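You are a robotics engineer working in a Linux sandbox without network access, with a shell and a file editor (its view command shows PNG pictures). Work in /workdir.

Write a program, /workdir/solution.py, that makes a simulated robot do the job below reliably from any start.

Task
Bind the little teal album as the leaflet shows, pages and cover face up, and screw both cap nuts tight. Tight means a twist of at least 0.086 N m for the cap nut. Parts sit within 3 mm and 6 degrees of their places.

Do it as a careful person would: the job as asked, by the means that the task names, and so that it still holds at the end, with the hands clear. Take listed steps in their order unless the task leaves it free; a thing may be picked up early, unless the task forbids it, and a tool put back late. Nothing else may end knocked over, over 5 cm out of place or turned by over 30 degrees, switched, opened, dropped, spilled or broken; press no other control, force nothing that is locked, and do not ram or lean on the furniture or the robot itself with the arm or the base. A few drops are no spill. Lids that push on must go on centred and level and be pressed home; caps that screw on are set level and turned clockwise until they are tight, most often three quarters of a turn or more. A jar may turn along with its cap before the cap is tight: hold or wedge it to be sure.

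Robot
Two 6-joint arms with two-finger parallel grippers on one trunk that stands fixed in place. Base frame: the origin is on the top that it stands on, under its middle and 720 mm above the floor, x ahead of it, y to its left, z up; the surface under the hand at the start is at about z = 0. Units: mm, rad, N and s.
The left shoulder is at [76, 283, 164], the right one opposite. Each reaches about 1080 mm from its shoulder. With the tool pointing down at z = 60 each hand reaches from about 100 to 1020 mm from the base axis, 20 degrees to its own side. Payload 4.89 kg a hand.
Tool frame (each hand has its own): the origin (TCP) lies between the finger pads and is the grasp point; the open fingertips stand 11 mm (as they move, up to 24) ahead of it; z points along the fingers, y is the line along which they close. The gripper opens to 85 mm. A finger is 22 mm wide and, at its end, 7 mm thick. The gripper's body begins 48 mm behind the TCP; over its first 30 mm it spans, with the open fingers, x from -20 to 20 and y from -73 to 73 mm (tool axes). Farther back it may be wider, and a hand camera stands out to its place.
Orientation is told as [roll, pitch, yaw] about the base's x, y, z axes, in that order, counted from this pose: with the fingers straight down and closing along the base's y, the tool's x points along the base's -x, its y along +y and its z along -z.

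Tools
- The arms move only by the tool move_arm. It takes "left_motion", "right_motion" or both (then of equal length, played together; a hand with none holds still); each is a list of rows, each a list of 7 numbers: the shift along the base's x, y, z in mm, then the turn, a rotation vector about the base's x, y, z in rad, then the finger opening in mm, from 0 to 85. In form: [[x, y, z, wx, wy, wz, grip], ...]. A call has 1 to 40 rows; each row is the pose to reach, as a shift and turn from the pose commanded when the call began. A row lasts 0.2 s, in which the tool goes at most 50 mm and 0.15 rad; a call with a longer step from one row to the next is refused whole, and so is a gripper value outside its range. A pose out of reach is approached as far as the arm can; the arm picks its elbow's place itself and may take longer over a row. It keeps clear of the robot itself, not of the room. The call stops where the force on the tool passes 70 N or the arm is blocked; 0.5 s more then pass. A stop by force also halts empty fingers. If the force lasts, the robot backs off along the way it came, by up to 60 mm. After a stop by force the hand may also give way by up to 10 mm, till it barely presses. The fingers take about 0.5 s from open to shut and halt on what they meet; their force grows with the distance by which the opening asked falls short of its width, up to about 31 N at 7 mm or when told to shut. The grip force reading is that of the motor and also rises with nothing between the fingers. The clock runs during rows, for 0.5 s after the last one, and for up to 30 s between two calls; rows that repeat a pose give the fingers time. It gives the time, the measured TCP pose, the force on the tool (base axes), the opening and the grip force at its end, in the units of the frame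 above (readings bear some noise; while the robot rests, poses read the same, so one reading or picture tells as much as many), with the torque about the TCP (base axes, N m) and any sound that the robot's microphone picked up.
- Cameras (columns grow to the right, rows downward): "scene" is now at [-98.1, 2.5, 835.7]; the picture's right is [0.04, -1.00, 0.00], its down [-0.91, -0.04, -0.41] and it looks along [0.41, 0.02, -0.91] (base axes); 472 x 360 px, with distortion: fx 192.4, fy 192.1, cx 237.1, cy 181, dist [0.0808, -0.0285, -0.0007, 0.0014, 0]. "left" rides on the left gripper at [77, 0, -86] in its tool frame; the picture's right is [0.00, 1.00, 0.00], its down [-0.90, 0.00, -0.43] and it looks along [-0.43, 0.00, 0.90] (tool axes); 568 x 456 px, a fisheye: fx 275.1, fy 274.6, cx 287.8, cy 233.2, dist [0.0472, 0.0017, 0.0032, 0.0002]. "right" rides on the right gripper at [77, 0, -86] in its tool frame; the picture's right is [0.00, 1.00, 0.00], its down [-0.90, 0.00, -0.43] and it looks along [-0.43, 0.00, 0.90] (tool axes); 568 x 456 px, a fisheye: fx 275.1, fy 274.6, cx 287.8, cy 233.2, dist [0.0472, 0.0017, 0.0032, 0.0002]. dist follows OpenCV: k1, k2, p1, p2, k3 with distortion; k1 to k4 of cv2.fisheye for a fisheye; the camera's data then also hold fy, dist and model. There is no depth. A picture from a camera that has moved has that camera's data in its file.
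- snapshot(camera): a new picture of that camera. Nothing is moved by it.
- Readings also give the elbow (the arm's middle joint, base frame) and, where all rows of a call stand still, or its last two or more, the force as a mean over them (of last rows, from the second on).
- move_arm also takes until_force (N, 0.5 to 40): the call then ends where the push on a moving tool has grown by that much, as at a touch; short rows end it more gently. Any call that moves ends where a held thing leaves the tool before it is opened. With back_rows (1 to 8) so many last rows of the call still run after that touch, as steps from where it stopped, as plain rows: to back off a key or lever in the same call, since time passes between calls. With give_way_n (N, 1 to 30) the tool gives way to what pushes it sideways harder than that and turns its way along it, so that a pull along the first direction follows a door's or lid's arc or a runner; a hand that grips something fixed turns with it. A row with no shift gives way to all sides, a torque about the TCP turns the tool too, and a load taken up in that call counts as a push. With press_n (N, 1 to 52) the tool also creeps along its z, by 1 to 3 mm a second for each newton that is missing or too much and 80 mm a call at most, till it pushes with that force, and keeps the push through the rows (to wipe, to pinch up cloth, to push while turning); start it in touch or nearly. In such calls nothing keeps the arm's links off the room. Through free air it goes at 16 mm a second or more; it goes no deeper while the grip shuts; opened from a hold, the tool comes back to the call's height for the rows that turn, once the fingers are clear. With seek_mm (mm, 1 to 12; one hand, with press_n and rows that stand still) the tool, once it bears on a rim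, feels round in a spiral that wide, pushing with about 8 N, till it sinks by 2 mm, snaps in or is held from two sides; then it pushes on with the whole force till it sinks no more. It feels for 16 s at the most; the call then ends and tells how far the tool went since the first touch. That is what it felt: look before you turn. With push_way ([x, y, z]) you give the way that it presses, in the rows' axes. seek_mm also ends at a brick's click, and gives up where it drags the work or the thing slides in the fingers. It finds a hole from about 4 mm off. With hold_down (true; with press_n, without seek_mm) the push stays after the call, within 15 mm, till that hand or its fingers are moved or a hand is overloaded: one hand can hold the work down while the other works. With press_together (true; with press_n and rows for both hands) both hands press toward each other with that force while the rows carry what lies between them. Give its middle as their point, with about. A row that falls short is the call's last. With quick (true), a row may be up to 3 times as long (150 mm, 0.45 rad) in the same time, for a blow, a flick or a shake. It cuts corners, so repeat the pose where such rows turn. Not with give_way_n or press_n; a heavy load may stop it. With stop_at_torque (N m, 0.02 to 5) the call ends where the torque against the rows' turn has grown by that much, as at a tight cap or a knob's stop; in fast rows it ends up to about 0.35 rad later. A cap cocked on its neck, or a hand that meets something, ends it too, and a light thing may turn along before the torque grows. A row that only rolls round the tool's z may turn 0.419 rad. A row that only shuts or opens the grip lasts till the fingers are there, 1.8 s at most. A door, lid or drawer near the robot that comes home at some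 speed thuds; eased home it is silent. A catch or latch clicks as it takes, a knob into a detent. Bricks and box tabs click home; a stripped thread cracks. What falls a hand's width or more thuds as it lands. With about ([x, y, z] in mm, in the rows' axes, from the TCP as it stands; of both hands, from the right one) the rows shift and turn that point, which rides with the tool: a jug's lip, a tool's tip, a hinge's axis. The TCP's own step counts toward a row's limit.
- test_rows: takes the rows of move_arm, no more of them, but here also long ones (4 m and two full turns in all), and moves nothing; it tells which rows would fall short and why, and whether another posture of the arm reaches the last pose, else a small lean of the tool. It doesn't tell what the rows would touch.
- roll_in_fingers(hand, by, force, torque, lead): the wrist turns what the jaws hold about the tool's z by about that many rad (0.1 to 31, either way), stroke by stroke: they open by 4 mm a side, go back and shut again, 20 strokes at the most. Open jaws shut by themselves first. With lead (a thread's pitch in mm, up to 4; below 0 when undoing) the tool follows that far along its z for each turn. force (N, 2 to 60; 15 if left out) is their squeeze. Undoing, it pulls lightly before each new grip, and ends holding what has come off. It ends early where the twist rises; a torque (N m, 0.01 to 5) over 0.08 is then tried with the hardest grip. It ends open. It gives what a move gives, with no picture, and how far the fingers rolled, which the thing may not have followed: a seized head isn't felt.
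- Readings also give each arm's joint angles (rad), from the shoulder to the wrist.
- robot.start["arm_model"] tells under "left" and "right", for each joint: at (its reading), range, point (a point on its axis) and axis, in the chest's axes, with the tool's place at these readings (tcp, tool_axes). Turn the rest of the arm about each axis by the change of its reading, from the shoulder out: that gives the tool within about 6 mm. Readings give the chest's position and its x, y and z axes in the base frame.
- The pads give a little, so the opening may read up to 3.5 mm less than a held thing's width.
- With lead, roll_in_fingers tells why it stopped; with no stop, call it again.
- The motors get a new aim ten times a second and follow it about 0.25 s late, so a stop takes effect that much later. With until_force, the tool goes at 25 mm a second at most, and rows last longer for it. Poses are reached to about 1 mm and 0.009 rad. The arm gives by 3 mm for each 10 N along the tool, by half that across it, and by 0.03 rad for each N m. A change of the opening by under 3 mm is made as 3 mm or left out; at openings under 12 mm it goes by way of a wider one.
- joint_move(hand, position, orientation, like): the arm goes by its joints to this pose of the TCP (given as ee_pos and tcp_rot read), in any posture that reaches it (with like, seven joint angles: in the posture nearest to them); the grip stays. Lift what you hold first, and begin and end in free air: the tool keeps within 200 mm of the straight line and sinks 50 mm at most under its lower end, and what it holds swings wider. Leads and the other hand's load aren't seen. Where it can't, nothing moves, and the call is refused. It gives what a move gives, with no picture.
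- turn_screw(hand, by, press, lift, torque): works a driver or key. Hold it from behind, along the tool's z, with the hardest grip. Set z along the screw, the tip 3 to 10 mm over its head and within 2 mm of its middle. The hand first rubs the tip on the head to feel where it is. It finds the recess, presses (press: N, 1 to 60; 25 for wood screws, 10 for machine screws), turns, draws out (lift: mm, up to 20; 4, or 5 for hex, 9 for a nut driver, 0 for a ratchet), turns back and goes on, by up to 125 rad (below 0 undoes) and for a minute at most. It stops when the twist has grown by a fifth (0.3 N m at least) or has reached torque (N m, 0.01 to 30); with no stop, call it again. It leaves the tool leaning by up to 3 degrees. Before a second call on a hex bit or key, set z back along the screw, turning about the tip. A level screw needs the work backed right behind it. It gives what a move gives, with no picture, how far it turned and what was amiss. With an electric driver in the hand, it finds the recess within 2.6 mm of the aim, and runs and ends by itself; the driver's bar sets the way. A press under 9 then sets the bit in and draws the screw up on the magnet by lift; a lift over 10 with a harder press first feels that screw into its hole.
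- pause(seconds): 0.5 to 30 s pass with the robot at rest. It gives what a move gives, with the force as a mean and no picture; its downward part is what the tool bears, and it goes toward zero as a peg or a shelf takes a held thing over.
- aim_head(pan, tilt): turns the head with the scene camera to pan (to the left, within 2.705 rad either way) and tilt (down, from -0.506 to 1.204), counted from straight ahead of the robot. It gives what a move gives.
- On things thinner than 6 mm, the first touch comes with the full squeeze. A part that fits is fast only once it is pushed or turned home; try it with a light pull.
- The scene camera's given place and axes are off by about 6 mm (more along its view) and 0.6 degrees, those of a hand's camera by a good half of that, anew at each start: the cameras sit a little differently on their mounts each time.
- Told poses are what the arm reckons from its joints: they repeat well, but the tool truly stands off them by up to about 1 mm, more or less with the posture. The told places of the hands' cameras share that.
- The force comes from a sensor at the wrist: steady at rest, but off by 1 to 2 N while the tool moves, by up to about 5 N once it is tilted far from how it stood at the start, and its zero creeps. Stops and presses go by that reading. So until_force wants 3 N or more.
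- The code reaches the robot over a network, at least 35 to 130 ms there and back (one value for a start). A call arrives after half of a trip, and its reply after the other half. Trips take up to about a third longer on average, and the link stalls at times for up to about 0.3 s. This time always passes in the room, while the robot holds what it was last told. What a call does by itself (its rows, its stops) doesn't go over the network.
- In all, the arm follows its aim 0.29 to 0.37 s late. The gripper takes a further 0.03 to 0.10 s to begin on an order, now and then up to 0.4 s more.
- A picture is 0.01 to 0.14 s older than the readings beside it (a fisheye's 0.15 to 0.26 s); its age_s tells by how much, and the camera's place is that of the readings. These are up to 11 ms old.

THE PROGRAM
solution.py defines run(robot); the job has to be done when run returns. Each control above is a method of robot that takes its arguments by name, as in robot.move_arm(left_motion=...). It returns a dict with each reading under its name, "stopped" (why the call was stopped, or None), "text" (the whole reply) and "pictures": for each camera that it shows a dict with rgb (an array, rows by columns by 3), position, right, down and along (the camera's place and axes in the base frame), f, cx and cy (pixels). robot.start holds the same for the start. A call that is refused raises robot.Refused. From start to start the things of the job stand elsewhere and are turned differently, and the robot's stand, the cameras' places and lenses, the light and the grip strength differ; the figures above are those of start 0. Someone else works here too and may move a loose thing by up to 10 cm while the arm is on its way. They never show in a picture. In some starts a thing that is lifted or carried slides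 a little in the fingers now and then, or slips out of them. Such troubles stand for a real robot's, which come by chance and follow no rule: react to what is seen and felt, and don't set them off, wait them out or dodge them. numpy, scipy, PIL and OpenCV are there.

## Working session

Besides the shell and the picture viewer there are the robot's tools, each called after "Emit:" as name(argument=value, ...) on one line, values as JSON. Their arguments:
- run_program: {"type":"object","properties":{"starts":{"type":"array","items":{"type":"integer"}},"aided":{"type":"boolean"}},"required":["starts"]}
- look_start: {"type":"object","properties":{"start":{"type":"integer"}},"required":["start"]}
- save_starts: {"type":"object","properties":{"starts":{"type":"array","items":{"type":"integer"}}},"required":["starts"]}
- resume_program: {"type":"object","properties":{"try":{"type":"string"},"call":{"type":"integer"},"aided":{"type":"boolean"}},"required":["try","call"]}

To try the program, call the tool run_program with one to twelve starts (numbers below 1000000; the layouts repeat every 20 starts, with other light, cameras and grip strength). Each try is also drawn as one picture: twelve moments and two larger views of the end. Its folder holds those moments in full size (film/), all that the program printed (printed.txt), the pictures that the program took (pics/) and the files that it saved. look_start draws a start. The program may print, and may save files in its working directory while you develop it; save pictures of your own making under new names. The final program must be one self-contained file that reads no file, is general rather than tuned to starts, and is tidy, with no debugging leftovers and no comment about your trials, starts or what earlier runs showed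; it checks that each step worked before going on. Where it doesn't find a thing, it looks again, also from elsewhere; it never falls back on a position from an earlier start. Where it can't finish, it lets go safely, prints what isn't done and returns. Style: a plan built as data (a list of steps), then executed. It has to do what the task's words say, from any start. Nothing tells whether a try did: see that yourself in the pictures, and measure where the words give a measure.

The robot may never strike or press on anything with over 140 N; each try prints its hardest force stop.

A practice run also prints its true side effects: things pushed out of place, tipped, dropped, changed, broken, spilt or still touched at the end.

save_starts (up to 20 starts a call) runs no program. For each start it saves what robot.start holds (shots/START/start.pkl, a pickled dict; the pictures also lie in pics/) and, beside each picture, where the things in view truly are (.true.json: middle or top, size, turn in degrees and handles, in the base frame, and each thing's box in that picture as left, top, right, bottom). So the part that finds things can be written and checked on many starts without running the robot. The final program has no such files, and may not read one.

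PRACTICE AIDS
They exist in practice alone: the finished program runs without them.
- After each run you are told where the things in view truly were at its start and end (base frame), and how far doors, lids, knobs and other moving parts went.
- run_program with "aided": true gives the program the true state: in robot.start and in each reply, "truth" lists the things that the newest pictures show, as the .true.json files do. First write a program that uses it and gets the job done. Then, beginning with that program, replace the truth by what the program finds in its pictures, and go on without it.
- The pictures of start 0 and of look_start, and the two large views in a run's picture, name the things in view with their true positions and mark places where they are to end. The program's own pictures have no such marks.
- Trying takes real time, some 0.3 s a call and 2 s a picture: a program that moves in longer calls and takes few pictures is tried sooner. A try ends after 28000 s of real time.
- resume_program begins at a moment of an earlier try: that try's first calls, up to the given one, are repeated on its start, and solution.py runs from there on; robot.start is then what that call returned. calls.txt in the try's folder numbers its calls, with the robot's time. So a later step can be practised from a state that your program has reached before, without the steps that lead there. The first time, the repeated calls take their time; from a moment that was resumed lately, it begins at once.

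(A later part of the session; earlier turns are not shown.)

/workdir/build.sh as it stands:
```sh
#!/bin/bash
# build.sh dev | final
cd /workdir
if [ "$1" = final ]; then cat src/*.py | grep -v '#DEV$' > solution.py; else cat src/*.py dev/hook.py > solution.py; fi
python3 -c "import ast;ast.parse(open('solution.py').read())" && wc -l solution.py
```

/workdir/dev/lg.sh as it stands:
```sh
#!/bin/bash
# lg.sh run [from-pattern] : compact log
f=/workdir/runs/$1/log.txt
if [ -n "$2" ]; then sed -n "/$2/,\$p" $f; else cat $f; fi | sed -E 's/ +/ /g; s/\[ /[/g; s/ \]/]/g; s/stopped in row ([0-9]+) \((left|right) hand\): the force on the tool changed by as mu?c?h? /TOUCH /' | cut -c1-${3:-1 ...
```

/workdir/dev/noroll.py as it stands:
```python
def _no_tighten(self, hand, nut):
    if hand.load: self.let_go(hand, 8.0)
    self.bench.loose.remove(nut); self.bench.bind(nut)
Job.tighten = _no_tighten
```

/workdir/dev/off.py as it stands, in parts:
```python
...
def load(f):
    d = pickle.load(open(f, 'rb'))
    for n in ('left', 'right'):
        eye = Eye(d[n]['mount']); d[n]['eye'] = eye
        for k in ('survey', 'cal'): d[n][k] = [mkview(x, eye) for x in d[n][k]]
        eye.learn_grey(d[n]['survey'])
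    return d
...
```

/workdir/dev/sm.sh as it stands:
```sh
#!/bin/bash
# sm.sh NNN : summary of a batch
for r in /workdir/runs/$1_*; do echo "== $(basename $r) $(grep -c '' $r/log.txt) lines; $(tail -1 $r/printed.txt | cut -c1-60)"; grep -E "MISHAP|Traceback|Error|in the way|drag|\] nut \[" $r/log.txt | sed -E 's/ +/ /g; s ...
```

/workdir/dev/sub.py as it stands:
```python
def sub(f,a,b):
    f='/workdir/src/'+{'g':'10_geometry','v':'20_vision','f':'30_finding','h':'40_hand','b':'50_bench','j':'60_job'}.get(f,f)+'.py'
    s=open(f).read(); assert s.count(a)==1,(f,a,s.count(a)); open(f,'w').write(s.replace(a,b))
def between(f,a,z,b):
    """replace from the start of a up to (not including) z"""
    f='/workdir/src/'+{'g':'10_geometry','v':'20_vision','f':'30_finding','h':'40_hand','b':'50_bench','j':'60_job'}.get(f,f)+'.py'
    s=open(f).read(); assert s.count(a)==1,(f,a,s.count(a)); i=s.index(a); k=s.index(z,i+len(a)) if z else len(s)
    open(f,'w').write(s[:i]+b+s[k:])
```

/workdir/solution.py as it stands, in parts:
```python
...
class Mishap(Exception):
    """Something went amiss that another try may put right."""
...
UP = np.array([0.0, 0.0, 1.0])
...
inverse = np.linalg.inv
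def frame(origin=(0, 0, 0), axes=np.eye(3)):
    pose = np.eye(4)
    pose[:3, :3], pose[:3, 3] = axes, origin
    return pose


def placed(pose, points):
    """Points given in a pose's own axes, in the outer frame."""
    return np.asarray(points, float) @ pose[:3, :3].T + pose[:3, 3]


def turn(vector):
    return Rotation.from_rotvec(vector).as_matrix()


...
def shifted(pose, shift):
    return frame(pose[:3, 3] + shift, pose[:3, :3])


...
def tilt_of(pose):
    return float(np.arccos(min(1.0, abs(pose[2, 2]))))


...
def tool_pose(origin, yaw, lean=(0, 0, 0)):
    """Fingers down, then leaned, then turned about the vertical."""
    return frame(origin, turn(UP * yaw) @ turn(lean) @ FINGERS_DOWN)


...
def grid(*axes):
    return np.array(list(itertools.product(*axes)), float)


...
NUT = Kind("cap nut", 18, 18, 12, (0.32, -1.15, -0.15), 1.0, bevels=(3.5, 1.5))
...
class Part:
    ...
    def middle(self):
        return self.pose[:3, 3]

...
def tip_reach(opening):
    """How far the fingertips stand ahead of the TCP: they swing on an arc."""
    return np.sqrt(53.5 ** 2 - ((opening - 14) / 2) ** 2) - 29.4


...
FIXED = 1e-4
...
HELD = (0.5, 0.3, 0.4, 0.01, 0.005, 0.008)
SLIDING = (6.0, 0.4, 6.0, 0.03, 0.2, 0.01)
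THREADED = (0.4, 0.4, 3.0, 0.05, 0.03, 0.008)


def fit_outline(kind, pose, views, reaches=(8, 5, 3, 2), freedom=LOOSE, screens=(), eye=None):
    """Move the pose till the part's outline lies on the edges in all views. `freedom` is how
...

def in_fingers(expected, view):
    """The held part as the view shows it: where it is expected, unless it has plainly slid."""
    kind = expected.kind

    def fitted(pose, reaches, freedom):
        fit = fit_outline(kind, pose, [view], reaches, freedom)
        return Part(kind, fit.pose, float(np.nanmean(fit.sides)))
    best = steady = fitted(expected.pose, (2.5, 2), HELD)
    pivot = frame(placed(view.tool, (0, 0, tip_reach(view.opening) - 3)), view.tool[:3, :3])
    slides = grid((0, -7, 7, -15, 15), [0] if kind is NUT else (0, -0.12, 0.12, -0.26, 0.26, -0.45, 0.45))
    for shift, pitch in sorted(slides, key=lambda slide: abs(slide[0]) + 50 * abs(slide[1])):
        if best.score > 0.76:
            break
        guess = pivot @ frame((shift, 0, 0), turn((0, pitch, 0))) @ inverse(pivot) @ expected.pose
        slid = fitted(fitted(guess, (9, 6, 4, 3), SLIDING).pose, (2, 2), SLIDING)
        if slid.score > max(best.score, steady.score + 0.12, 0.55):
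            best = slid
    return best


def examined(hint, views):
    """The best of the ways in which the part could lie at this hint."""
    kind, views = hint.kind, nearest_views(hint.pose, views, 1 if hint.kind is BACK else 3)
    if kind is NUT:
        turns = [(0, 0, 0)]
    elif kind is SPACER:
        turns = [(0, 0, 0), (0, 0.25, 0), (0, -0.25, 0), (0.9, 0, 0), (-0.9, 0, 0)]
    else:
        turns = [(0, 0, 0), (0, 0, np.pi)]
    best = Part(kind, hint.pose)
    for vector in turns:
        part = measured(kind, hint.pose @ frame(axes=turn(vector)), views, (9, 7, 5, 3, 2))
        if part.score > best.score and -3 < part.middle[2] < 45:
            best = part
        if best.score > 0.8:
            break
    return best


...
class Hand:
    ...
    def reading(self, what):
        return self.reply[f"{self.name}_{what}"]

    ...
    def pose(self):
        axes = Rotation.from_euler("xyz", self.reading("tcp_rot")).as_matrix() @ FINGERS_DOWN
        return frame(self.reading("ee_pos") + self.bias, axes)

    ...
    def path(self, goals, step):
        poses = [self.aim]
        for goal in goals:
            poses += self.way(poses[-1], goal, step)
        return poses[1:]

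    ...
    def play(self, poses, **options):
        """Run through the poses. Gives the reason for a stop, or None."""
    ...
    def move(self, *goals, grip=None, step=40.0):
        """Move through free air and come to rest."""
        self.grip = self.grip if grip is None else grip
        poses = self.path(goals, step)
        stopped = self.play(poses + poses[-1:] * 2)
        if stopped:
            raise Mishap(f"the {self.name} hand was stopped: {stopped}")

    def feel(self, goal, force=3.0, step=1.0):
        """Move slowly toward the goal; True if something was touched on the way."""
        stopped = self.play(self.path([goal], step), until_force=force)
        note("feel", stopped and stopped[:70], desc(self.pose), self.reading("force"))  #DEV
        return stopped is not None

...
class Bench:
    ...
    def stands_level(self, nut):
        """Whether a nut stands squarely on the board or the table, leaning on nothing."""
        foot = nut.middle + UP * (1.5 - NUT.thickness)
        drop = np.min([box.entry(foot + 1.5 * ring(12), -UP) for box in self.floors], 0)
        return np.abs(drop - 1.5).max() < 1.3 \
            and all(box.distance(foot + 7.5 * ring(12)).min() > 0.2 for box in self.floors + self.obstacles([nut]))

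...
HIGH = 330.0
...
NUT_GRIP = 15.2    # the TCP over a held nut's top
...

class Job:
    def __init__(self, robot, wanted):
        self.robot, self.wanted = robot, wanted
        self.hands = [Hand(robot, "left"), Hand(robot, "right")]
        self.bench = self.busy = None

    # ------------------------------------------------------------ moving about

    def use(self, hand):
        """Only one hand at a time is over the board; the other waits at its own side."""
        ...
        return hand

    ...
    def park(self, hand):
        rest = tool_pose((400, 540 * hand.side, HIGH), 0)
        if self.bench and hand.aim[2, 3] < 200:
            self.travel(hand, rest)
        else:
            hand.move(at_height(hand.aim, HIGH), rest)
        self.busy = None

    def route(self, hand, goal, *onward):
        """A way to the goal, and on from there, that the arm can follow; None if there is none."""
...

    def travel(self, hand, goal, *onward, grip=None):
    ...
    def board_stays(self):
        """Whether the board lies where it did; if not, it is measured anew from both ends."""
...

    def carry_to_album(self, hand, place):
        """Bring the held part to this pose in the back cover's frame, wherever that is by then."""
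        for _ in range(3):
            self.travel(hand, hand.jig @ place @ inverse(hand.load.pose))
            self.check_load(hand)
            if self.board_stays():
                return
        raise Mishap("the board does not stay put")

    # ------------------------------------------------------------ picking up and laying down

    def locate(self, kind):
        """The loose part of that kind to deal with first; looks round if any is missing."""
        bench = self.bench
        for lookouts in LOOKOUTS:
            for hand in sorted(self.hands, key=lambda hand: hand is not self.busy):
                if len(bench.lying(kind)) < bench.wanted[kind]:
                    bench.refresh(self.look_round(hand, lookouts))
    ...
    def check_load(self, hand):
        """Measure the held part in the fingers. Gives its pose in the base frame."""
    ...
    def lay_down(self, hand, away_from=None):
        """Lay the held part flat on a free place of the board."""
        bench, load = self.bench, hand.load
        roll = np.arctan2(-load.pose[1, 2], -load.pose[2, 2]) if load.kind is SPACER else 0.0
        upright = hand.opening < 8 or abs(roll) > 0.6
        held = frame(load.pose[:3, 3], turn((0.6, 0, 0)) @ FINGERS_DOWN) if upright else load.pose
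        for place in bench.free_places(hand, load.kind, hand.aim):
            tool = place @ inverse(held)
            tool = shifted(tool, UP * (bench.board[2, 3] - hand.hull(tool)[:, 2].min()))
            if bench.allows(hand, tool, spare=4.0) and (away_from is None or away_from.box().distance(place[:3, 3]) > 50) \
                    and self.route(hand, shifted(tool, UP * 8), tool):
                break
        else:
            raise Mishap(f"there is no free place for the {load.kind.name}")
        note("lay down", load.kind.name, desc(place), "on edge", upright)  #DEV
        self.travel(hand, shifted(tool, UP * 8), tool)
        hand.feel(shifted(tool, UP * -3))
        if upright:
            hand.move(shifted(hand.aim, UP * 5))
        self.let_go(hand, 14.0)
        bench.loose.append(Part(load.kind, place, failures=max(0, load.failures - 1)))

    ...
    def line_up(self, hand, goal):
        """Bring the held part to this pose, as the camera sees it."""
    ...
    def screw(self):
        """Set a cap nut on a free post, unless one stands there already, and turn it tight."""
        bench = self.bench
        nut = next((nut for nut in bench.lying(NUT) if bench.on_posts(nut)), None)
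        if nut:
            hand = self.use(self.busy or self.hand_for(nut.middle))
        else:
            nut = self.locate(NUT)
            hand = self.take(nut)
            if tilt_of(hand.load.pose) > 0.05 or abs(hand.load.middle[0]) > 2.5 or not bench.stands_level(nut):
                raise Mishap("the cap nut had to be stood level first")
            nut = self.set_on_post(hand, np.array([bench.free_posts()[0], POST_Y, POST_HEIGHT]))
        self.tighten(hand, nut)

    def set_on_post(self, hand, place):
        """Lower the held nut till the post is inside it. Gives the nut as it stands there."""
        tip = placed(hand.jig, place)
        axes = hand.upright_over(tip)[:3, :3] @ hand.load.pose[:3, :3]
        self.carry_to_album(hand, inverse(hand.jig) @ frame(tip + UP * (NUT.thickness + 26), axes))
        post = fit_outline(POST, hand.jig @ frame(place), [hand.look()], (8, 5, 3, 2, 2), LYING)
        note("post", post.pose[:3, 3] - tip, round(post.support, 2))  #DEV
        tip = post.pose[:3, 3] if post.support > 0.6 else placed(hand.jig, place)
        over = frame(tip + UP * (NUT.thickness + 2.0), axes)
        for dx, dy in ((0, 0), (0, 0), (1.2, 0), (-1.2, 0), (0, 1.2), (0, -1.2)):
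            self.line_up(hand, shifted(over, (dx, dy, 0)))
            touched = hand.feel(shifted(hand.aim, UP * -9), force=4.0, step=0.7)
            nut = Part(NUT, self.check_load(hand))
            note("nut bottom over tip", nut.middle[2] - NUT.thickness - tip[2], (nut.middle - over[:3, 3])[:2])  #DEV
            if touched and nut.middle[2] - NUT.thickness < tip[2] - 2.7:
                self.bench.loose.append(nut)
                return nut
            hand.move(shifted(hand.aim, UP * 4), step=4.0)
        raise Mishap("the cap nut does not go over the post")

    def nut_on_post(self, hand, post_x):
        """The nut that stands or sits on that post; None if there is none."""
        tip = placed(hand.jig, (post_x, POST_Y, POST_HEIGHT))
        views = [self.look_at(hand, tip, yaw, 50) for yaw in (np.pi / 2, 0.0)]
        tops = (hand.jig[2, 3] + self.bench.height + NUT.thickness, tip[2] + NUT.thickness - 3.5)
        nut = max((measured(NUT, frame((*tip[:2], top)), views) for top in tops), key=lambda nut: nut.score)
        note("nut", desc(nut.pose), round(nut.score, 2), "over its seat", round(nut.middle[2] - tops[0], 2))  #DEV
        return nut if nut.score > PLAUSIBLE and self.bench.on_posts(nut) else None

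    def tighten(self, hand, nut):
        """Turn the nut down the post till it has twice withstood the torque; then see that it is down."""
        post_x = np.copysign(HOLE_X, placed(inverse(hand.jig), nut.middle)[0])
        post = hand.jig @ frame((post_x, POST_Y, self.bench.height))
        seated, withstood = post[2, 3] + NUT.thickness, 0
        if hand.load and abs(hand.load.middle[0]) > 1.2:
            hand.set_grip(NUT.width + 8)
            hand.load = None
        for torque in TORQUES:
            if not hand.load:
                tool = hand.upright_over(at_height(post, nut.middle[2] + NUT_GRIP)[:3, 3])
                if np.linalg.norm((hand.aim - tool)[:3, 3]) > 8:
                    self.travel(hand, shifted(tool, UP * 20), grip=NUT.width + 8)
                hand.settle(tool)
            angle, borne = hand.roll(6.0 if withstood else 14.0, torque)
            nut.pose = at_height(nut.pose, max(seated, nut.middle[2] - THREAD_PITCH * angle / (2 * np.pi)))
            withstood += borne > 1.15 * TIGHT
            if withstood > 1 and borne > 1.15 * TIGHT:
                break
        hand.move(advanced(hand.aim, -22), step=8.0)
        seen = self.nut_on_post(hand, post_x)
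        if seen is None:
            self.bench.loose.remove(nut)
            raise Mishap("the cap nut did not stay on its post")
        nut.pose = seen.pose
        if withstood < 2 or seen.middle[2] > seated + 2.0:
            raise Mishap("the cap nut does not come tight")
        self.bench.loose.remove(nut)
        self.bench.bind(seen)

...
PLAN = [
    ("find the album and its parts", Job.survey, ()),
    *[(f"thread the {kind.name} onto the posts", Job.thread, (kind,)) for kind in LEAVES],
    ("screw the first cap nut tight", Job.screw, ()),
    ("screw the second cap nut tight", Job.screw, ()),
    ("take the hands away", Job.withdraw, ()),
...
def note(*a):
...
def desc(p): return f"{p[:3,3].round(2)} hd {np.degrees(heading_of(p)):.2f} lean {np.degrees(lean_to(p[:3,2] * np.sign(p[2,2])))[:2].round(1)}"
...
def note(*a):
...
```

View /workdir/m.png

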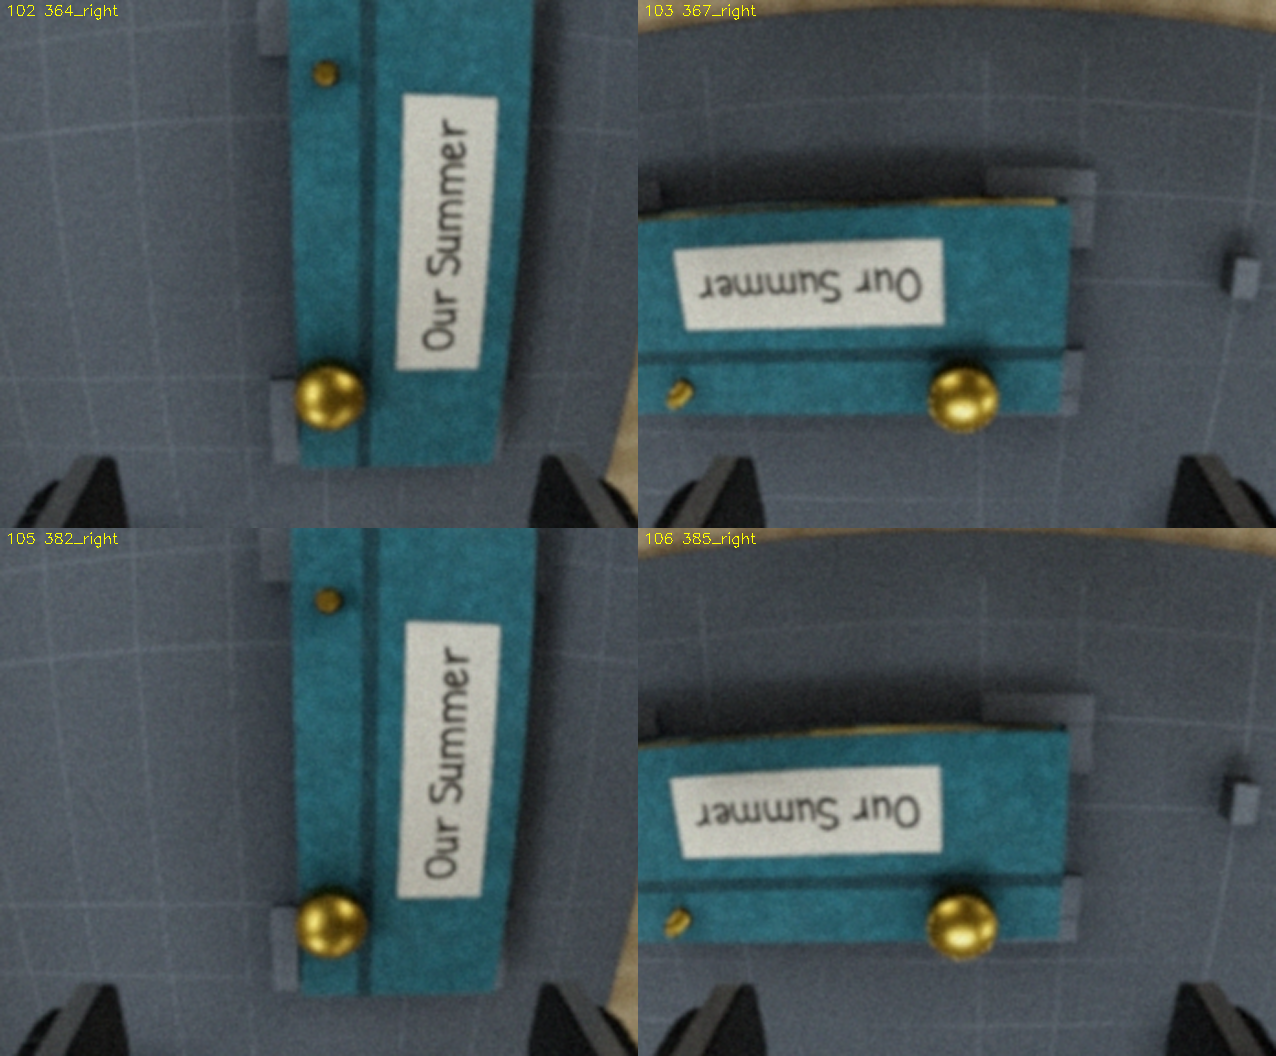

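```bash
cd /workdir && cat > /tmp/e2.py <<'E'
import sys; sys.path.insert(0,'/workdir/dev')
from sub import *
sub('v',"""SLIDING = (6.0, 0.4, 6.0, 0.03, 0.2, 0.01)
""","""SLIDING = (6.0, 0.4, 6.0, 0.03, 0.2, 0.01)
SINKING = (0.3, 0.4, 6.0, FIXED, FIXED, FIXED)
""")
between('f',"def in_fingers(expected, view):","def examined(",'''def in_fingers(expected, view):
    """The held part as the view shows it: where it is expected, unless it has plainly slid.
    One view does not tell how far off a nut is, so a nut is taken to slide only up or down."""
    kind = expected.kind

    def fitted(pose, reaches, freedom):
        fit = fit_outline(kind, pose, [view], reaches, freedom)
        return Part(kind, fit.pose, float(np.nanmean(fit.sides)))
    best = steady = fitted(expected.pose, (2.5, 2), HELD)
    pivot = frame(placed(view.tool, (0, 0, tip_reach(view.opening) - 3)), view.tool[:3, :3])
    slides, freedom = ([(0, 0)], SINKING) if kind is NUT \\
        else (grid((0, -7, 7, -15, 15), (0, -0.12, 0.12, -0.26, 0.26, -0.45, 0.45)), SLIDING)
    for shift, pitch in sorted(slides, key=lambda slide: abs(slide[0]) + 50 * abs(slide[1])):
        if best.score > 0.76:
            break
        guess = pivot @ frame((shift, 0, 0), turn((0, pitch, 0))) @ inverse(pivot) @ expected.pose
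        slid = fitted(fitted(guess, (9, 6, 4, 3), freedom).pose, (2, 2), freedom)
        if slid.score > max(best.score, steady.score + 0.12, 0.55):
            best = slid
    return best


''')
sub('j',"tool_pose((400, 540 * hand.side, HIGH), 0)","tool_pose((400, 400 * hand.side, HIGH), 0)")
between('j',"    def carry_to_album(self, hand, place):","    # ------------------------------------------------------------ picking",'''    def carry_to_album(self, hand, place):
        """Bring the held part to this pose in the back cover's frame, wherever that is by then."""
        self.travel(hand, hand.jig @ place @ inverse(hand.load.pose))
        if not self.board_stays():
            self.travel(hand, hand.jig @ place @ inverse(hand.load.pose))
        self.check_load(hand)

''')
sub('j',"""                    and self.route(hand, shifted(tool, UP * 8), tool):""","""                    and self.route(hand, shifted(tool, UP * 30), tool):""")
sub('j',"""        self.travel(hand, shifted(tool, UP * 8), tool)
        hand.feel(shifted(tool, UP * -3))
""","""        self.travel(hand, shifted(tool, UP * 30), tool)
        if not hand.feel(shifted(tool, UP * 6), force=4.0, step=3.0):
            hand.feel(shifted(tool, UP * -3))
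""")
sub('j',"""            if tilt_of(hand.load.pose) > 0.05 or abs(hand.load.middle[0]) > 2.5 or not bench.stands_level(nut):
""","""            if not held_squarely(hand.load) or not bench.stands_level(nut):
""")
sub('j',"""class Job:
""",'''def held_squarely(nut):
    """Whether a nut sits upright in the middle of the pads; its pose is in the tool frame."""
    return tilt_of(nut.pose) < 0.05 and abs(nut.middle[0]) < 2.5 and abs(nut.middle[2] - NUT_GRIP) < 2.5


class Job:
''')
between('j',"        for dx, dy in ((0, 0), (0, 0), (1.2, 0)","    def nut_on_post(",'''        for dx, dy in ((0, 0), (0, 0), (1.2, 0), (-1.2, 0), (0, 1.2), (0, -1.2)):
            self.line_up(hand, shifted(over, (dx, dy, 0)))
            if not held_squarely(hand.load):
                raise Mishap("the cap nut has slid in the fingers")
            touched = hand.feel(shifted(hand.aim, UP * -9), force=4.0, step=0.7)
            nut = Part(NUT, self.check_load(hand))
            foot = min(nut.middle[2], hand.pose[2, 3] - NUT_GRIP) - NUT.thickness
            note("nut bottom over tip", nut.middle[2] - NUT.thickness - tip[2], foot - tip[2], (nut.middle - over[:3, 3])[:2])  #DEV
            if touched and foot < tip[2] - 2.0:
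                self.bench.loose.append(nut)
                return nut
            hand.move(shifted(hand.aim, UP * 4), step=4.0)
        raise Mishap("the cap nut does not go over the post")

''')
sub('j',"seen.middle[2] > seated + 2.0","seen.middle[2] > seated + 3.0")
E
python3 /tmp/e2.py; grep -h "in hand" runs/03[26]_*/log.txt | awk '$NF>16.5 && $NF<19' | sed -E 's/.*was \[ *(\S+) +(\S+) +([-0-9.]+) *\] hd \S+ lean \[ *(\S+) +([-0-9.]+) *\].*/\1 \3 \4 \5/' | awk '{ if ($3*$3+$4*$4<8) printf "%.0f\n",$2*2}' | sort -n | uniq -c
cat > dev/push.py <<'E'
def _push_board(job):
    code = int(abs(job.robot.start['left_ee_pos'][0]) * 10)
    if code % 2: return
    hand = job.use(job.hands[code // 2 % 2]); b = job.bench
    spot = placed(b.board, (-hand.side * 462, 40, 0))
    tool = tool_pose((spot[0], spot[1], tip_reach(0) + 2), 0)
    job.travel(hand, shifted(tool, UP * 10), grip=0.0); hand.move(tool, step=3.0)
    poses = hand.path([shifted(hand.aim, (0, -45 * hand.side, 0))], 3.0)
    hand.play(poses + poses[-1:] * 2)
    note('PUSHED', desc(hand.pose), hand.reading('force'))
    hand.play(hand.path([shifted(hand.aim, (0, 8 * hand.side, 0)), shifted(hand.aim, (0, 8 * hand.side, 50))], 8.0))
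PLAN.insert(2, ("push", _push_board, ()))
E
./build.sh dev && cat dev/push.py dev/noroll.py >> solution.py
```

```text
      1 -33
     47 -31
    125 -30
     24 -29
      8 -26
     18 -25
      1 -24
1754 solution.py
```

Emit:
run_program(starts=[42,43,44,47,50,53,55,56], aided=true)

```text
start 42: the program ran to its end; ended at 439 s after 307 calls; force stops 0; side effects: none; picture: runs/037_start42/film.png
truly, at the start (base frame, mm): yellow album page middle [407.0, -160.0, 16.0], turned -93.0 degrees; spacer strip middle [311.0, 63.0, 16.0], turned -167.0 degrees; pink album page middle [362.0, 199.0, 15.0], turned -162.0 degrees; spacer strip middle [246.0, -288.0, 8.0], turned 155.0 degrees; cream album page middle [402.0, 4.0, 13.0], turned -108.0 degrees; front cover middle [290.0, -395.0, 18.0], turned -88.0 degrees; cap nut middle [241.0, -101.0, 12.0], turned 18.0 degrees; cap nut middle [236.0, 8.0, 12.0], turned -162.0 degrees; iron heat dial middle [820.0, 45.0, 238.0], turned to 0.0 degrees (shut 0.0, open 270.0); iron middle [820.0, 60.0, 235.0], turned -90.0 degrees; quilt square middle [818.0, -382.0, 160.0], its own corners [[973.0, -210.0, 160.0], [669.0, -227.0, 163.0], [674.0, -534.0, 161.0], [977.0, -518.0, 167.0]], 100% lying open; album leaflet middle [570.0, -65.0, 133.0], turned -90.0 degrees; ironing board middle [820.0, -350.0, -281.0], turned -90.0 degrees
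truly, at the end (base frame, mm): yellow album page middle [299.0, -41.0, 11.0], turned -90.0 degrees; pink album page middle [299.0, -41.0, 16.0], turned -90.0 degrees; front cover middle [299.0, -41.0, 23.0], turned -90.0 degrees; cap nut middle [319.0, -81.0, 35.0], turned 23.0 degrees; cap nut middle [318.0, -1.0, 35.0], turned -180.0 degrees; album leaflet middle [570.0, -65.0, 133.0], turned -90.0 degrees
truly, parts that move: iron heat dial turns from 0 (shut) to 270 (open) degrees: 0 at the start, 0 to 0 on the way, 0 at the end
The album is bound.

start 43: the program ran to its end; ended at 477 s after 347 calls; force stops 0; side effects: none; picture: runs/037_start43/film.png
truly, at the start (base frame, mm): yellow album page middle [351.0, -259.0, 9.0], turned 59.0 degrees; spacer strip middle [300.0, 29.0, 8.0], turned -174.0 degrees; pink album page middle [364.0, 369.0, 11.0], turned 160.0 degrees; spacer strip middle [415.0, -354.0, 15.0], turned -175.0 degrees; cream album page middle [349.0, 100.0, 13.0], turned 145.0 degrees; front cover middle [290.0, -395.0, 18.0], turned -88.0 degrees; cap nut middle [224.0, -14.0, 12.0], turned -30.0 degrees; cap nut middle [455.0, -451.0, 12.0], turned 162.0 degrees; album leaflet middle [570.0, -65.0, 133.0], turned -90.0 degrees; iron heat dial middle [820.0, 45.0, 238.0], turned to 0.0 degrees (shut 0.0, open 270.0); album project board middle [340.0, -65.0, 8.0], turned -90.0 degrees; iron middle [820.0, 60.0, 235.0], turned -90.0 degrees; back cover middle [300.0, -65.0, 20.0], turned -90.0 degrees; quilt square middle [818.0, -382.0, 160.0], its own corners [[973.0, -210.0, 160.0], [669.0, -228.0, 163.0], [674.0, -534.0, 161.0], [977.0, -518.0, 167.0]], 100% lying open; ironing board middle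 [820.0, -350.0, -281.0], turned -90.0 degrees
truly, at the end (base frame, mm): yellow album page middle [301.0, -66.0, 11.0], turned -90.0 degrees; pink album page middle [301.0, -66.0, 16.0], turned -91.0 degrees; front cover middle [301.0, -66.0, 23.0], turned -90.0 degrees; cap nut middle [321.0, -26.0, 35.0], turned -35.0 degrees; cap nut middle [320.0, -106.0, 35.0], turned 176.0 degrees; album leaflet middle [570.0, -65.0, 133.0], turned -90.0 degrees
truly, parts that move: iron heat dial turns from 0 (shut) to 270 (open) degrees: 0 at the start, 0 to 0 on the way, 0 at the end
The album is bound.

start 44: the program ran to its end; ended at 474 s after 312 calls; force stops 0; side effects: none; picture: runs/037_start44/film.png
truly, at the start (base frame, mm): yellow album page middle [340.0, -224.0, 14.0], turned 118.0 degrees; spacer strip middle [214.0, -25.0, 6.0], turned 73.0 degrees; pink album page middle [356.0, 285.0, 15.0], turned 41.0 degrees; spacer strip middle [285.0, -262.0, 8.0], turned 107.0 degrees; cream album page middle [350.0, 115.0, 13.0], turned 71.0 degrees; front cover middle [290.0, -395.0, 18.0], turned -88.0 degrees; cap nut middle [248.0, -237.0, 12.0], turned -42.0 degrees; cap nut middle [222.0, -163.0, 12.0], turned 87.0 degrees; quilt square middle [818.0, -382.0, 160.0], its own corners [[973.0, -210.0, 160.0], [669.0, -228.0, 163.0], [674.0, -534.0, 161.0], [977.0, -518.0, 167.0]], 100% lying open; iron heat dial middle [820.0, 45.0, 238.0], turned to 0.0 degrees (shut 0.0, open 270.0); album leaflet middle [570.0, -65.0, 133.0], turned -90.0 degrees; iron middle [820.0, 60.0, 235.0], turned -90.0 degrees; ironing board middle [820.0, -350.0, -281.0], turned -90.0 degrees; album project board middle [340.0, -65.0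, 8.0], turned -90.0 degrees; back cover middle [300.0, -65.0, 20.0], turned -90.0 degrees
truly, at the end (base frame, mm): yellow album page middle [299.0, -41.0, 11.0], turned -90.0 degrees; pink album page middle [299.0, -41.0, 16.0], turned -90.0 degrees; front cover middle [299.0, -41.0, 23.0], turned -90.0 degrees; cap nut middle [319.0, 0.0, 35.0], turned -14.0 degrees; cap nut middle [319.0, -80.0, 35.0], turned 91.0 degrees; album leaflet middle [570.0, -65.0, 133.0], turned -90.0 degrees
truly, parts that move: iron heat dial turns from 0 (shut) to 270 (open) degrees: 0 at the start, 0 to 0 on the way, 0 at the end
The album is bound.

start 47: the program ran to its end; ended at 476 s after 310 calls; force stops 0; side effects: none; picture: runs/037_start47/film.png
truly, at the start (base frame, mm): yellow album page middle [372.0, -252.0, 18.0], turned 48.0 degrees; spacer strip middle [218.0, 126.0, 7.0], turned 26.0 degrees; pink album page middle [451.0, 314.0, 12.0], turned 2.0 degrees; spacer strip middle [430.0, -382.0, 8.0], turned 107.0 degrees; cream album page middle [384.0, 134.0, 13.0], turned 175.0 degrees; front cover middle [290.0, -395.0, 18.0], turned -88.0 degrees; cap nut middle [224.0, 46.0, 12.0], turned 38.0 degrees; cap nut middle [211.0, -224.0, 6.0], turned -56.0 degrees; album leaflet middle [570.0, -65.0, 133.0], turned -90.0 degrees; quilt square middle [818.0, -382.0, 160.0], its own corners [[973.0, -210.0, 160.0], [669.0, -228.0, 163.0], [674.0, -534.0, 161.0], [977.0, -518.0, 167.0]], 100% lying open; iron heat dial middle [820.0, 45.0, 238.0], turned to 0.0 degrees (shut 0.0, open 270.0); iron middle [820.0, 60.0, 235.0], turned -90.0 degrees; ironing board middle [820.0, -350.0, -281.0], turned -90.0 degrees; album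 project board middle [340.0, -65.0, 8.0], turned -90.0 degrees
truly, at the end (base frame, mm): yellow album page middle [299.0, -66.0, 11.0], turned -90.0 degrees; pink album page middle [299.0, -66.0, 16.0], turned -90.0 degrees; front cover middle [299.0, -66.0, 23.0], turned -91.0 degrees; cap nut middle [319.0, -26.0, 35.0], turned 19.0 degrees; cap nut middle [319.0, -106.0, 35.0], turned -129.0 degrees; album leaflet middle [570.0, -65.0, 133.0], turned -90.0 degrees
truly, parts that move: iron heat dial turns from 0 (shut) to 270 (open) degrees: 0 at the start, 0 to 0 on the way, 0 at the end
The album is bound.

start 50: the program ran to its end; ended at 569 s after 387 calls; force stops 0; side effects: none; picture: runs/037_start50/film.png
truly, at the start (base frame, mm): yellow album page middle [340.0, -255.0, 9.0], turned 53.0 degrees; spacer strip middle [210.0, 41.0, 7.0], turned 5.0 degrees; pink album page middle [461.0, 312.0, 8.0], turned 23.0 degrees; spacer strip middle [399.0, -451.0, 17.0], turned -166.0 degrees; cream album page middle [395.0, 105.0, 17.0], turned -91.0 degrees; front cover middle [290.0, -395.0, 18.0], turned -88.0 degrees; cap nut middle [213.0, -165.0, 9.0], turned 152.0 degrees; cap nut middle [397.0, -501.0, 12.0], turned 139.0 degrees; album leaflet middle [570.0, -65.0, 133.0], turned -90.0 degrees; iron heat dial middle [820.0, 45.0, 238.0], turned to 0.0 degrees (shut 0.0, open 270.0); iron middle [820.0, 60.0, 235.0], turned -90.0 degrees; album project board middle [340.0, -65.0, 8.0], turned -90.0 degrees; quilt square middle [818.0, -382.0, 160.0], its own corners [[973.0, -210.0, 160.0], [669.0, -227.0, 163.0], [674.0, -534.0, 161.0], [977.0, -518.0, 167.0]], 100% lying open; back cover middle [300.0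, -65.0, 20.0], turned -90.0 degrees; ironing board middle [820.0, -350.0, -281.0], turned -90.0 degrees
truly, at the end (base frame, mm): yellow album page middle [299.0, -39.0, 11.0], turned -90.0 degrees; pink album page middle [299.0, -39.0, 16.0], turned -90.0 degrees; front cover middle [299.0, -39.0, 23.0], turned -90.0 degrees; cap nut middle [319.0, -79.0, 35.0], turned -171.0 degrees; cap nut middle [319.0, 1.0, 35.0], turned -149.0 degrees; album leaflet middle [570.0, -65.0, 133.0], turned -90.0 degrees
truly, parts that move: iron heat dial turns from 0 (shut) to 270 (open) degrees: 0 at the start, 0 to 0 on the way, 0 at the end
The album is bound.

start 53: the program ran to its end; ended at 501 s after 363 calls; force stops 0; side effects: none; picture: runs/037_start53/film.png
truly, at the start (base frame, mm): yellow album page middle [375.0, -196.0, 17.0], turned -162.0 degrees; spacer strip middle [375.0, 297.0, 15.0], turned 81.0 degrees; pink album page middle [208.0, 149.0, 8.0], turned 45.0 degrees; spacer strip middle [433.0, -435.0, 8.0], turned 89.0 degrees; cream album page middle [403.0, 27.0, 15.0], turned 113.0 degrees; front cover middle [290.0, -395.0, 18.0], turned -88.0 degrees; cap nut middle [223.0, -46.0, 12.0], turned 52.0 degrees; cap nut middle [226.0, -299.0, 12.0], turned 55.0 degrees; quilt square middle [818.0, -382.0, 160.0], its own corners [[973.0, -210.0, 160.0], [669.0, -228.0, 163.0], [674.0, -534.0, 161.0], [977.0, -518.0, 167.0]], 100% lying open; album leaflet middle [570.0, -65.0, 133.0], turned -90.0 degrees; iron heat dial middle [820.0, 45.0, 238.0], turned to 0.0 degrees (shut 0.0, open 270.0); iron middle [820.0, 60.0, 235.0], turned -90.0 degrees; ironing board middle [820.0, -350.0, -281.0], turned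 -90.0 degrees; album project board middle [340.0, -65.0, 8.0], turned -90.0 degrees; back cover middle [300.0, -65.0, 20.0], turned -90.0 degrees
truly, at the end (base frame, mm): yellow album page middle [300.0, -90.0, 11.0], turned -91.0 degrees; pink album page middle [300.0, -91.0, 16.0], turned -90.0 degrees; front cover middle [300.0, -91.0, 23.0], turned -90.0 degrees; cap nut middle [320.0, -51.0, 35.0], turned 45.0 degrees; cap nut middle [319.0, -131.0, 35.0], turned 83.0 degrees; album leaflet middle [570.0, -65.0, 133.0], turned -90.0 degrees
truly, parts that move: iron heat dial turns from 0 (shut) to 270 (open) degrees: 0 at the start, 0 to 0 on the way, 0 at the end
The album is bound.

start 55: the program ran to its end; ended at 446 s after 317 calls; force stops 0; side effects: none; picture: runs/037_start55/film.png
truly, at the start (base frame, mm): yellow album page middle [374.0, -158.0, 15.0], turned -39.0 degrees; spacer strip middle [291.0, 205.0, 18.0], turned 64.0 degrees; pink album page middle [418.0, 349.0, 14.0], turned -180.0 degrees; spacer strip middle [215.0, -249.0, 12.0], turned 134.0 degrees; cream album page middle [378.0, 183.0, 15.0], turned 32.0 degrees; front cover middle [290.0, -345.0, 18.0], turned -88.0 degrees; cap nut middle [247.0, -134.0, 12.0], turned -79.0 degrees; cap nut middle [246.0, 1.0, 12.0], turned -134.0 degrees; album leaflet middle [570.0, -15.0, 133.0], turned -90.0 degrees; quilt square middle [818.0, -332.0, 160.0], its own corners [[973.0, -160.0, 160.0], [669.0, -178.0, 163.0], [674.0, -484.0, 161.0], [977.0, -468.0, 167.0]], 100% lying open; iron heat dial middle [820.0, 95.0, 238.0], turned to 0.0 degrees (shut 0.0, open 270.0); iron middle [820.0, 110.0, 235.0], turned -90.0 degrees; ironing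 board middle [820.0, -300.0, -281.0], turned -90.0 degrees; album project board middle [340.0, -15.0, 8.0], turned -90.0 degrees; back cover middle [300.0, -15.0, 20.0], turned -90.0 degrees
truly, at the end (base frame, mm): yellow album page middle [299.0, 9.0, 13.0], turned -89.0 degrees; pink album page middle [298.0, 9.0, 18.0], turned -90.0 degrees; front cover middle [299.0, 9.0, 24.0], turned -90.0 degrees; cap nut middle [319.0, 50.0, 36.0], turned -55.0 degrees; cap nut middle [320.0, -30.0, 36.0], turned -125.0 degrees
truly, parts that move: iron heat dial turns from 0 (shut) to 270 (open) degrees: 0 at the start, 0 to 0 on the way, 0 at the end
The album is bound.

start 56: the program ran to its end; ended at 536 s after 357 calls; force stops 0; side effects: none; picture: runs/037_start56/film.png
truly, at the start (base frame, mm): yellow album page middle [347.0, -206.0, 16.0], turned 91.0 degrees; spacer strip middle [284.0, 141.0, 8.0], turned -76.0 degrees; pink album page middle [385.0, 389.0, 14.0], turned 128.0 degrees; spacer strip middle [411.0, -418.0, 7.0], turned 8.0 degrees; cream album page middle [345.0, 155.0, 17.0], turned -91.0 degrees; front cover middle [240.0, -345.0, 18.0], turned -88.0 degrees; cap nut middle [310.0, -303.0, 12.0], turned 173.0 degrees; cap nut middle [302.0, -345.0, 12.0], turned 111.0 degrees; iron heat dial middle [770.0, 95.0, 238.0], turned to 0.0 degrees (shut 0.0, open 270.0); iron middle [770.0, 110.0, 235.0], turned -90.0 degrees; album leaflet middle [529.0, 57.0, 133.0], turned -90.0 degrees; quilt square middle [768.0, -332.0, 160.0], its own corners [[923.0, -160.0, 160.0], [619.0, -178.0, 163.0], [624.0, -484.0, 161.0], [927.0, -468.0, 167.0]], 100% lying open; ironing board middle [770.0, -300.0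, -281.0], turned -90.0 degrees; album project board middle [290.0, -15.0, 8.0], turned -90.0 degrees
truly, at the end (base frame, mm): yellow album page middle [246.0, 10.0, 11.0], turned -90.0 degrees; pink album page middle [246.0, 11.0, 16.0], turned -90.0 degrees; front cover middle [246.0, 11.0, 23.0], turned -90.0 degrees; cap nut middle [266.0, 51.0, 35.0], turned -135.0 degrees; cap nut middle [266.0, -29.0, 35.0], turned 170.0 degrees; quilt square middle [768.0, -332.0, 160.0], its own corners [[923.0, -160.0, 160.0], [619.0, -178.0, 163.0], [624.0, -484.0, 161.0], [927.0, -468.0, 167.0]], 100% lying open; album leaflet middle [529.0, 57.0, 133.0], turned -90.0 degrees
truly, parts that move: iron heat dial turns from 0 (shut) to 270 (open) degrees: 0 at the start, 0 to 0 on the way, 0 at the end
The album is bound.
```

```bash
cd /workdir; dev/sm.sh 037; for r in runs/037_*; do echo "$(basename $r): $(grep 'board watch' $r/log.txt | sed -E "s/.*watch \[(.*)\] \[ *(\S+) +(\S+) .*hd (\S+) lean \[[^]]*\] (\S+) (\S+).*/\1(\2,\3)/; s/'//g; s/left/L/; s/right/R/" | head -22 | tr '\n' ' ')"; done; dev/lg.sh 037_start55 "thread the yellow" 200 | grep -E "=====|lowered|on posts|PUSHED|feel|wipe" | head -50
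```

```text
== 037_start42 202 lines; The album is bound.
[25] MISHAP the spacer strip is no longer where it was
[29] MISHAP the spacer strip is no longer where it was
== 037_start43 213 lines; The album is bound.
[49] MISHAP the left hand  row 12 (left hand): the held thing left the tool
[100] MISHAP the cap nut had to be stood level first
[101] MISHAP the right hand  row 10 (right hand): the held thing left the tool
== 037_start44 197 lines; The album is bound.
[25] MISHAP the spacer strip is no longer where it was
[50] MISHAP the spacer strip is no longer where it was
[53] in the way front cover
[54] MISHAP the front cover is no longer where it was
== 037_start47 179 lines; The album is bound.
[85] MISHAP the cap nut had to be stood level first
== 037_start50 224 lines; The album is bound.
[19] MISHAP the right hand  row 15 (right hand): the held thing left the tool
[31] MISHAP the spacer strip is no longer where it was
[35] MISHAP the spacer strip is no longer where it was
[72] MISHAP the right hand  row 7 (right hand): the held thing left the tool
[97] MISHAP the cap nut is no longer where it was
[101] MISHAP the right hand  row 7 (right hand): the held thing left the tool
[106] MISHAP the cap nut has moved
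== 037_start53 215 lines; The album is bound.
[30] MISHAP the spacer strip is no longer where it was
[34] MISHAP the spacer strip is no longer where it was
[103] MISHAP the cap nut had to be stood level first
== 037_start55 199 lines; The album is bound.
[25] MISHAP the spacer strip is no longer where it was
[29] MISHAP the spacer strip is no longer where it was
[52] MISHAP the spacer strip is no longer where it was
== 037_start56 225 lines; The album is bound.
[18] MISHAP the yellow page has moved
[39] MISHAP the spacer strip is no longer where it was
[43] MISHAP the spacer strip is no longer where it was
037_start42: L(0.37,-0.34) R(-24.92,-1.76) L, R(-24.49,-1.76) R(-0.03,0.01) R(-0.05,-0.03) R(0.02,-0.03) L(0.01,0.05) L(0.05,0.21) L(-0.16,-0.14) L(-0.1,0.15) L(0.02,0.08) 
037_start43: L(-0.14,0.49) L(0.02,0.59) R(-0.33,0.83) R(-0.72,0.69) R(-0.41,0.39) R(-0.51,0.54) L(-0.23,0.39) L(-0.18,0.45) L(-0.18,0.26) L(-0.1,0.34) L(-0.13,0.24) 
037_start44: L(0.47,0.49) L(-25.3,-0.96) L, R(-25.61,-1.16) L(-0.01,-0.11) R(-0.2,-0.27) L(-0.23,0.09) L(-0.19,0.06) L(-0.18,-0.08) R(0.09,-0.24) L(0.03,-0.06) L(0.01,-0.05) L(0.02,0.08) 
037_start47: L(0.01,0.24) R(-0.05,0.27) R(-0.05,0.24) L(0.11,-0.26) R(0.03,0.18) L(0.14,-0.39) L(0.15,-0.25) L(0.05,-0.47) L(0.16,-0.18) 
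037_start50: L(-0.25,0.36) L(-0.26,0.28) L(-26.98,-1.06) L, R(-27.11,-1.36) R(-0.33,0.43) R(-0.69,0.42) R(-0.35,0.61) L(-0.04,0.6) R(-0.24,0.13) L(0.08,0.22) L(0.,0.23) L(-0.01,0.39) L(0.08,0.41) L(0.07,0.29) L(0.09,0.29) L(0.11,0.25) 
037_start53: L(-0.04,-0.31) R(26.25,-0.37) L, R(25.79,-0.87) R(0.03,-0.07) R(0.08,-0.14) R(-0.23,-0.68) L(-0.11,-0.55) L(-0.18,-0.54) L(-0.05,-0.51) L(-0.01,-0.33) L(-0.16,-0.53) L(-0.17,-0.53) 
037_start55: L(-0.07,0.22) R(-25.95,-1.04) L, R(-25.8,-1.16) R(0.04,-0.) R(0.02,0.09) R(0.03,0.03) L(0.18,0.35) L(0.27,0.57) R(0.16,-0.43) L(-0.17,0.51) L(-0.14,0.66) L(-0.16,0.67) 
037_start56: L(0.41,-0.37) L(0.19,-1.69) L, R(-1.55,-1.6) L(-26.58,-1.52) L, R(-24.84,-1.52) L(0.03,-0.02) L(0.06,-0.01) R(-0.71,0.17) R(-0.61,0.22) R(-0.7,0.13) L(0.43,0.08) L(0.42,0.05) L(0.34,-0.08) 
[16] ===== thread the yellow page onto the posts
[18] feel None [397.41 -181.69 37.7] hd 144.88 lean [19.8 10.] [-0.6, 1.4, -0.7]
[18] feel TOUCH [396.81 -179.59 32.4] hd 144.93 lean [19.7 10.] [-0.2, 1.3, -0.2]
[22] feel None [301.91 -47.99 36.1] hd 88.21 lean [20.8 5.2] [-0.5, 1.3, -0.7]
[23] lowered [299.83 -15.25 17.82] hd -89.98 lean [0.1 -0.2] holes [-40.16 20.24 8.87 39.84 20.31 8.7]
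[24] on posts? [299.8 -15.62 11.94] hd -89.88 lean [-0.3 0.3] 0.92 rise [0.48 0.95]
[24] ===== push
[24] PUSHED [380.21 -434.79 26.2] hd 179.89 lean [-0.8 0.] [-1.2, -9.2, 1.2]
[24] ===== thread the spacer strip onto the posts
[33] feel None [300.99 251.57 42.4] hd -115.48 lean [0.4 1.1] [-0.1, -0.6, 0.6]
[33] feel None [301.39 251.67 38.6] hd -115.48 lean [0.5 1.] [-0.2, -1.1, 0.2]
[38] feel None [318.99 -13.63 38.9] hd 89.82 lean [-0.3 0.1] [-0.4, -1.0, -0.1]
[39] lowered [318.66 11.42 19.66] hd 89.88 lean [0.1 -0.] holes [39.58 19.68 10.59 -40.42 19.97 10.73]
[40] on posts? [319.03 11.06 14.41] hd -89.96 lean [0.4 1.6] 0.91 rise [0.72 0.11]
[40] ===== thread the pink page onto the posts
[42] feel None [458.79 371.47 34.4] hd -176.50 lean [7.1 20.4] [0.3, -0.4, 1.5]
[42] feel TOUCH [457.69 372.37 29.7] hd -176.50 lean [7. 20.4] [0.1, -0.3, 2.4]
[49] feel None [298.59 55.17 39.1] hd -91.02 lean [-28.4 -0.6] [-0.2, 1.6, -0.1]
[50] lowered [298.8 10.83 21.34] hd -90.02 lean [0.1 0.1] holes [-39.83 20.04 12.41 40.17 19.89 12.2]
[51] on posts? [299.02 10.81 16.43] hd -89.77 lean [0.6 0.5] 0.93 rise [0.67 -0.14]
[51] ===== thread the spacer strip onto the posts
[56] feel None [217.31 -239.89 37.8] hd 145.91 lean [3.1 5.6] [-0.1, 1.1, 0.2]
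[56] feel None [217.31 -240.09 33.9] hd 145.97 lean [3.1 5.7] [0.3, 1.0, -0.3]
[64] feel None [317.11 24.81 46.1] hd -90.22 lean [-14.8 -3.2] [0.5, -0.8, 0.9]
[65] lowered [318.9 10.59 27.49] hd 90.25 lean [-0. 0.3] holes [39.76 20.57 18.4 -40.24 20.41 18.38]
[66] on posts? [318.81 10.85 20.02] hd -89.50 lean [0. 1.3] 0.92 rise [0.93 0.9]
[66] ===== thread the cream page onto the posts
[68] feel None [397.59 218.37 36.6] hd -147.57 lean [7.7 -0.3] [0.3, -0.3, 0.3]
[68] feel None [397.49 219.37 32.7] hd -147.57 lean [7.7 -0.3] [-0.2, -1.1, 0.5]
[72] feel None [299.49 -14.43 40.6] hd 90.68 lean [-0.1 -0.] [-0.4, -0.4, 0.4]
[73] lowered [299.17 10.85 25.64] hd -89.66 lean [0. 0.2] holes [-39.97 20.16 16.6 40.02 20.52 16.55]
[74] on posts? [299.3 10.71 22.09] hd -89.70 lean [-0.1 0.4] 0.93 rise [0.91 0.97]
[74] ===== thread the front cover onto the posts
[76] feel None [289.71 -312.69 36.9] hd 92.11 lean [-0. -0.4] [-0.1, 0.5, 0.7]
[76] feel None [289.51 -312.59 33.3] hd 92.11 lean [-0. -0.4] [0.1, 0.1, 0.3]
[82] feel None [298.01 18.11 43.1] hd 90.05 lean [0. -0.5] [0.4, 0.2, 0.6]
[83] lowered [298.27 10.2 28.98] hd -90.02 lean [-0.1 -0.2] holes [-39.84 19.97 19.86 40.16 19.76 20.06]
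[84] on posts? [298.41 10.14 24.01] hd -89.95 lean [0.1 -0.5] 0.8 rise [0.17 -0.03]
[84] ===== screw the first cap nut tight
[87] feel None [246.11 -109.69 36.5] hd -149.92 lean [-0.2 0.] [0.2, 0.7, 0.1]
[87] feel None [246.31 -109.89 33.3] hd -149.92 lean [-0.2 0.] [0.0, 0.6, 0.6]
[92] feel TOUCH [318.51 50.31 56.4] hd -133.30 lean [0.1 -0.1] [0.4, 0.5, 0.9]
[93] ===== screw the second cap nut tight
[96] feel None [245.21 25.11 36.5] hd -150.21 lean [0.1 0.1] [0.1, 0.2, 0.1]
[96] feel None [245.31 24.91 32.9] hd -150.21 lean [0. 0.2] [0.2, 0.2, 0.2]
[103] feel TOUCH [318.71 -30.19 57.9] hd -139.78 lean [-0. -0.2] [0.7, 0.9, 0.9]
[104] ===== take the hands away
```

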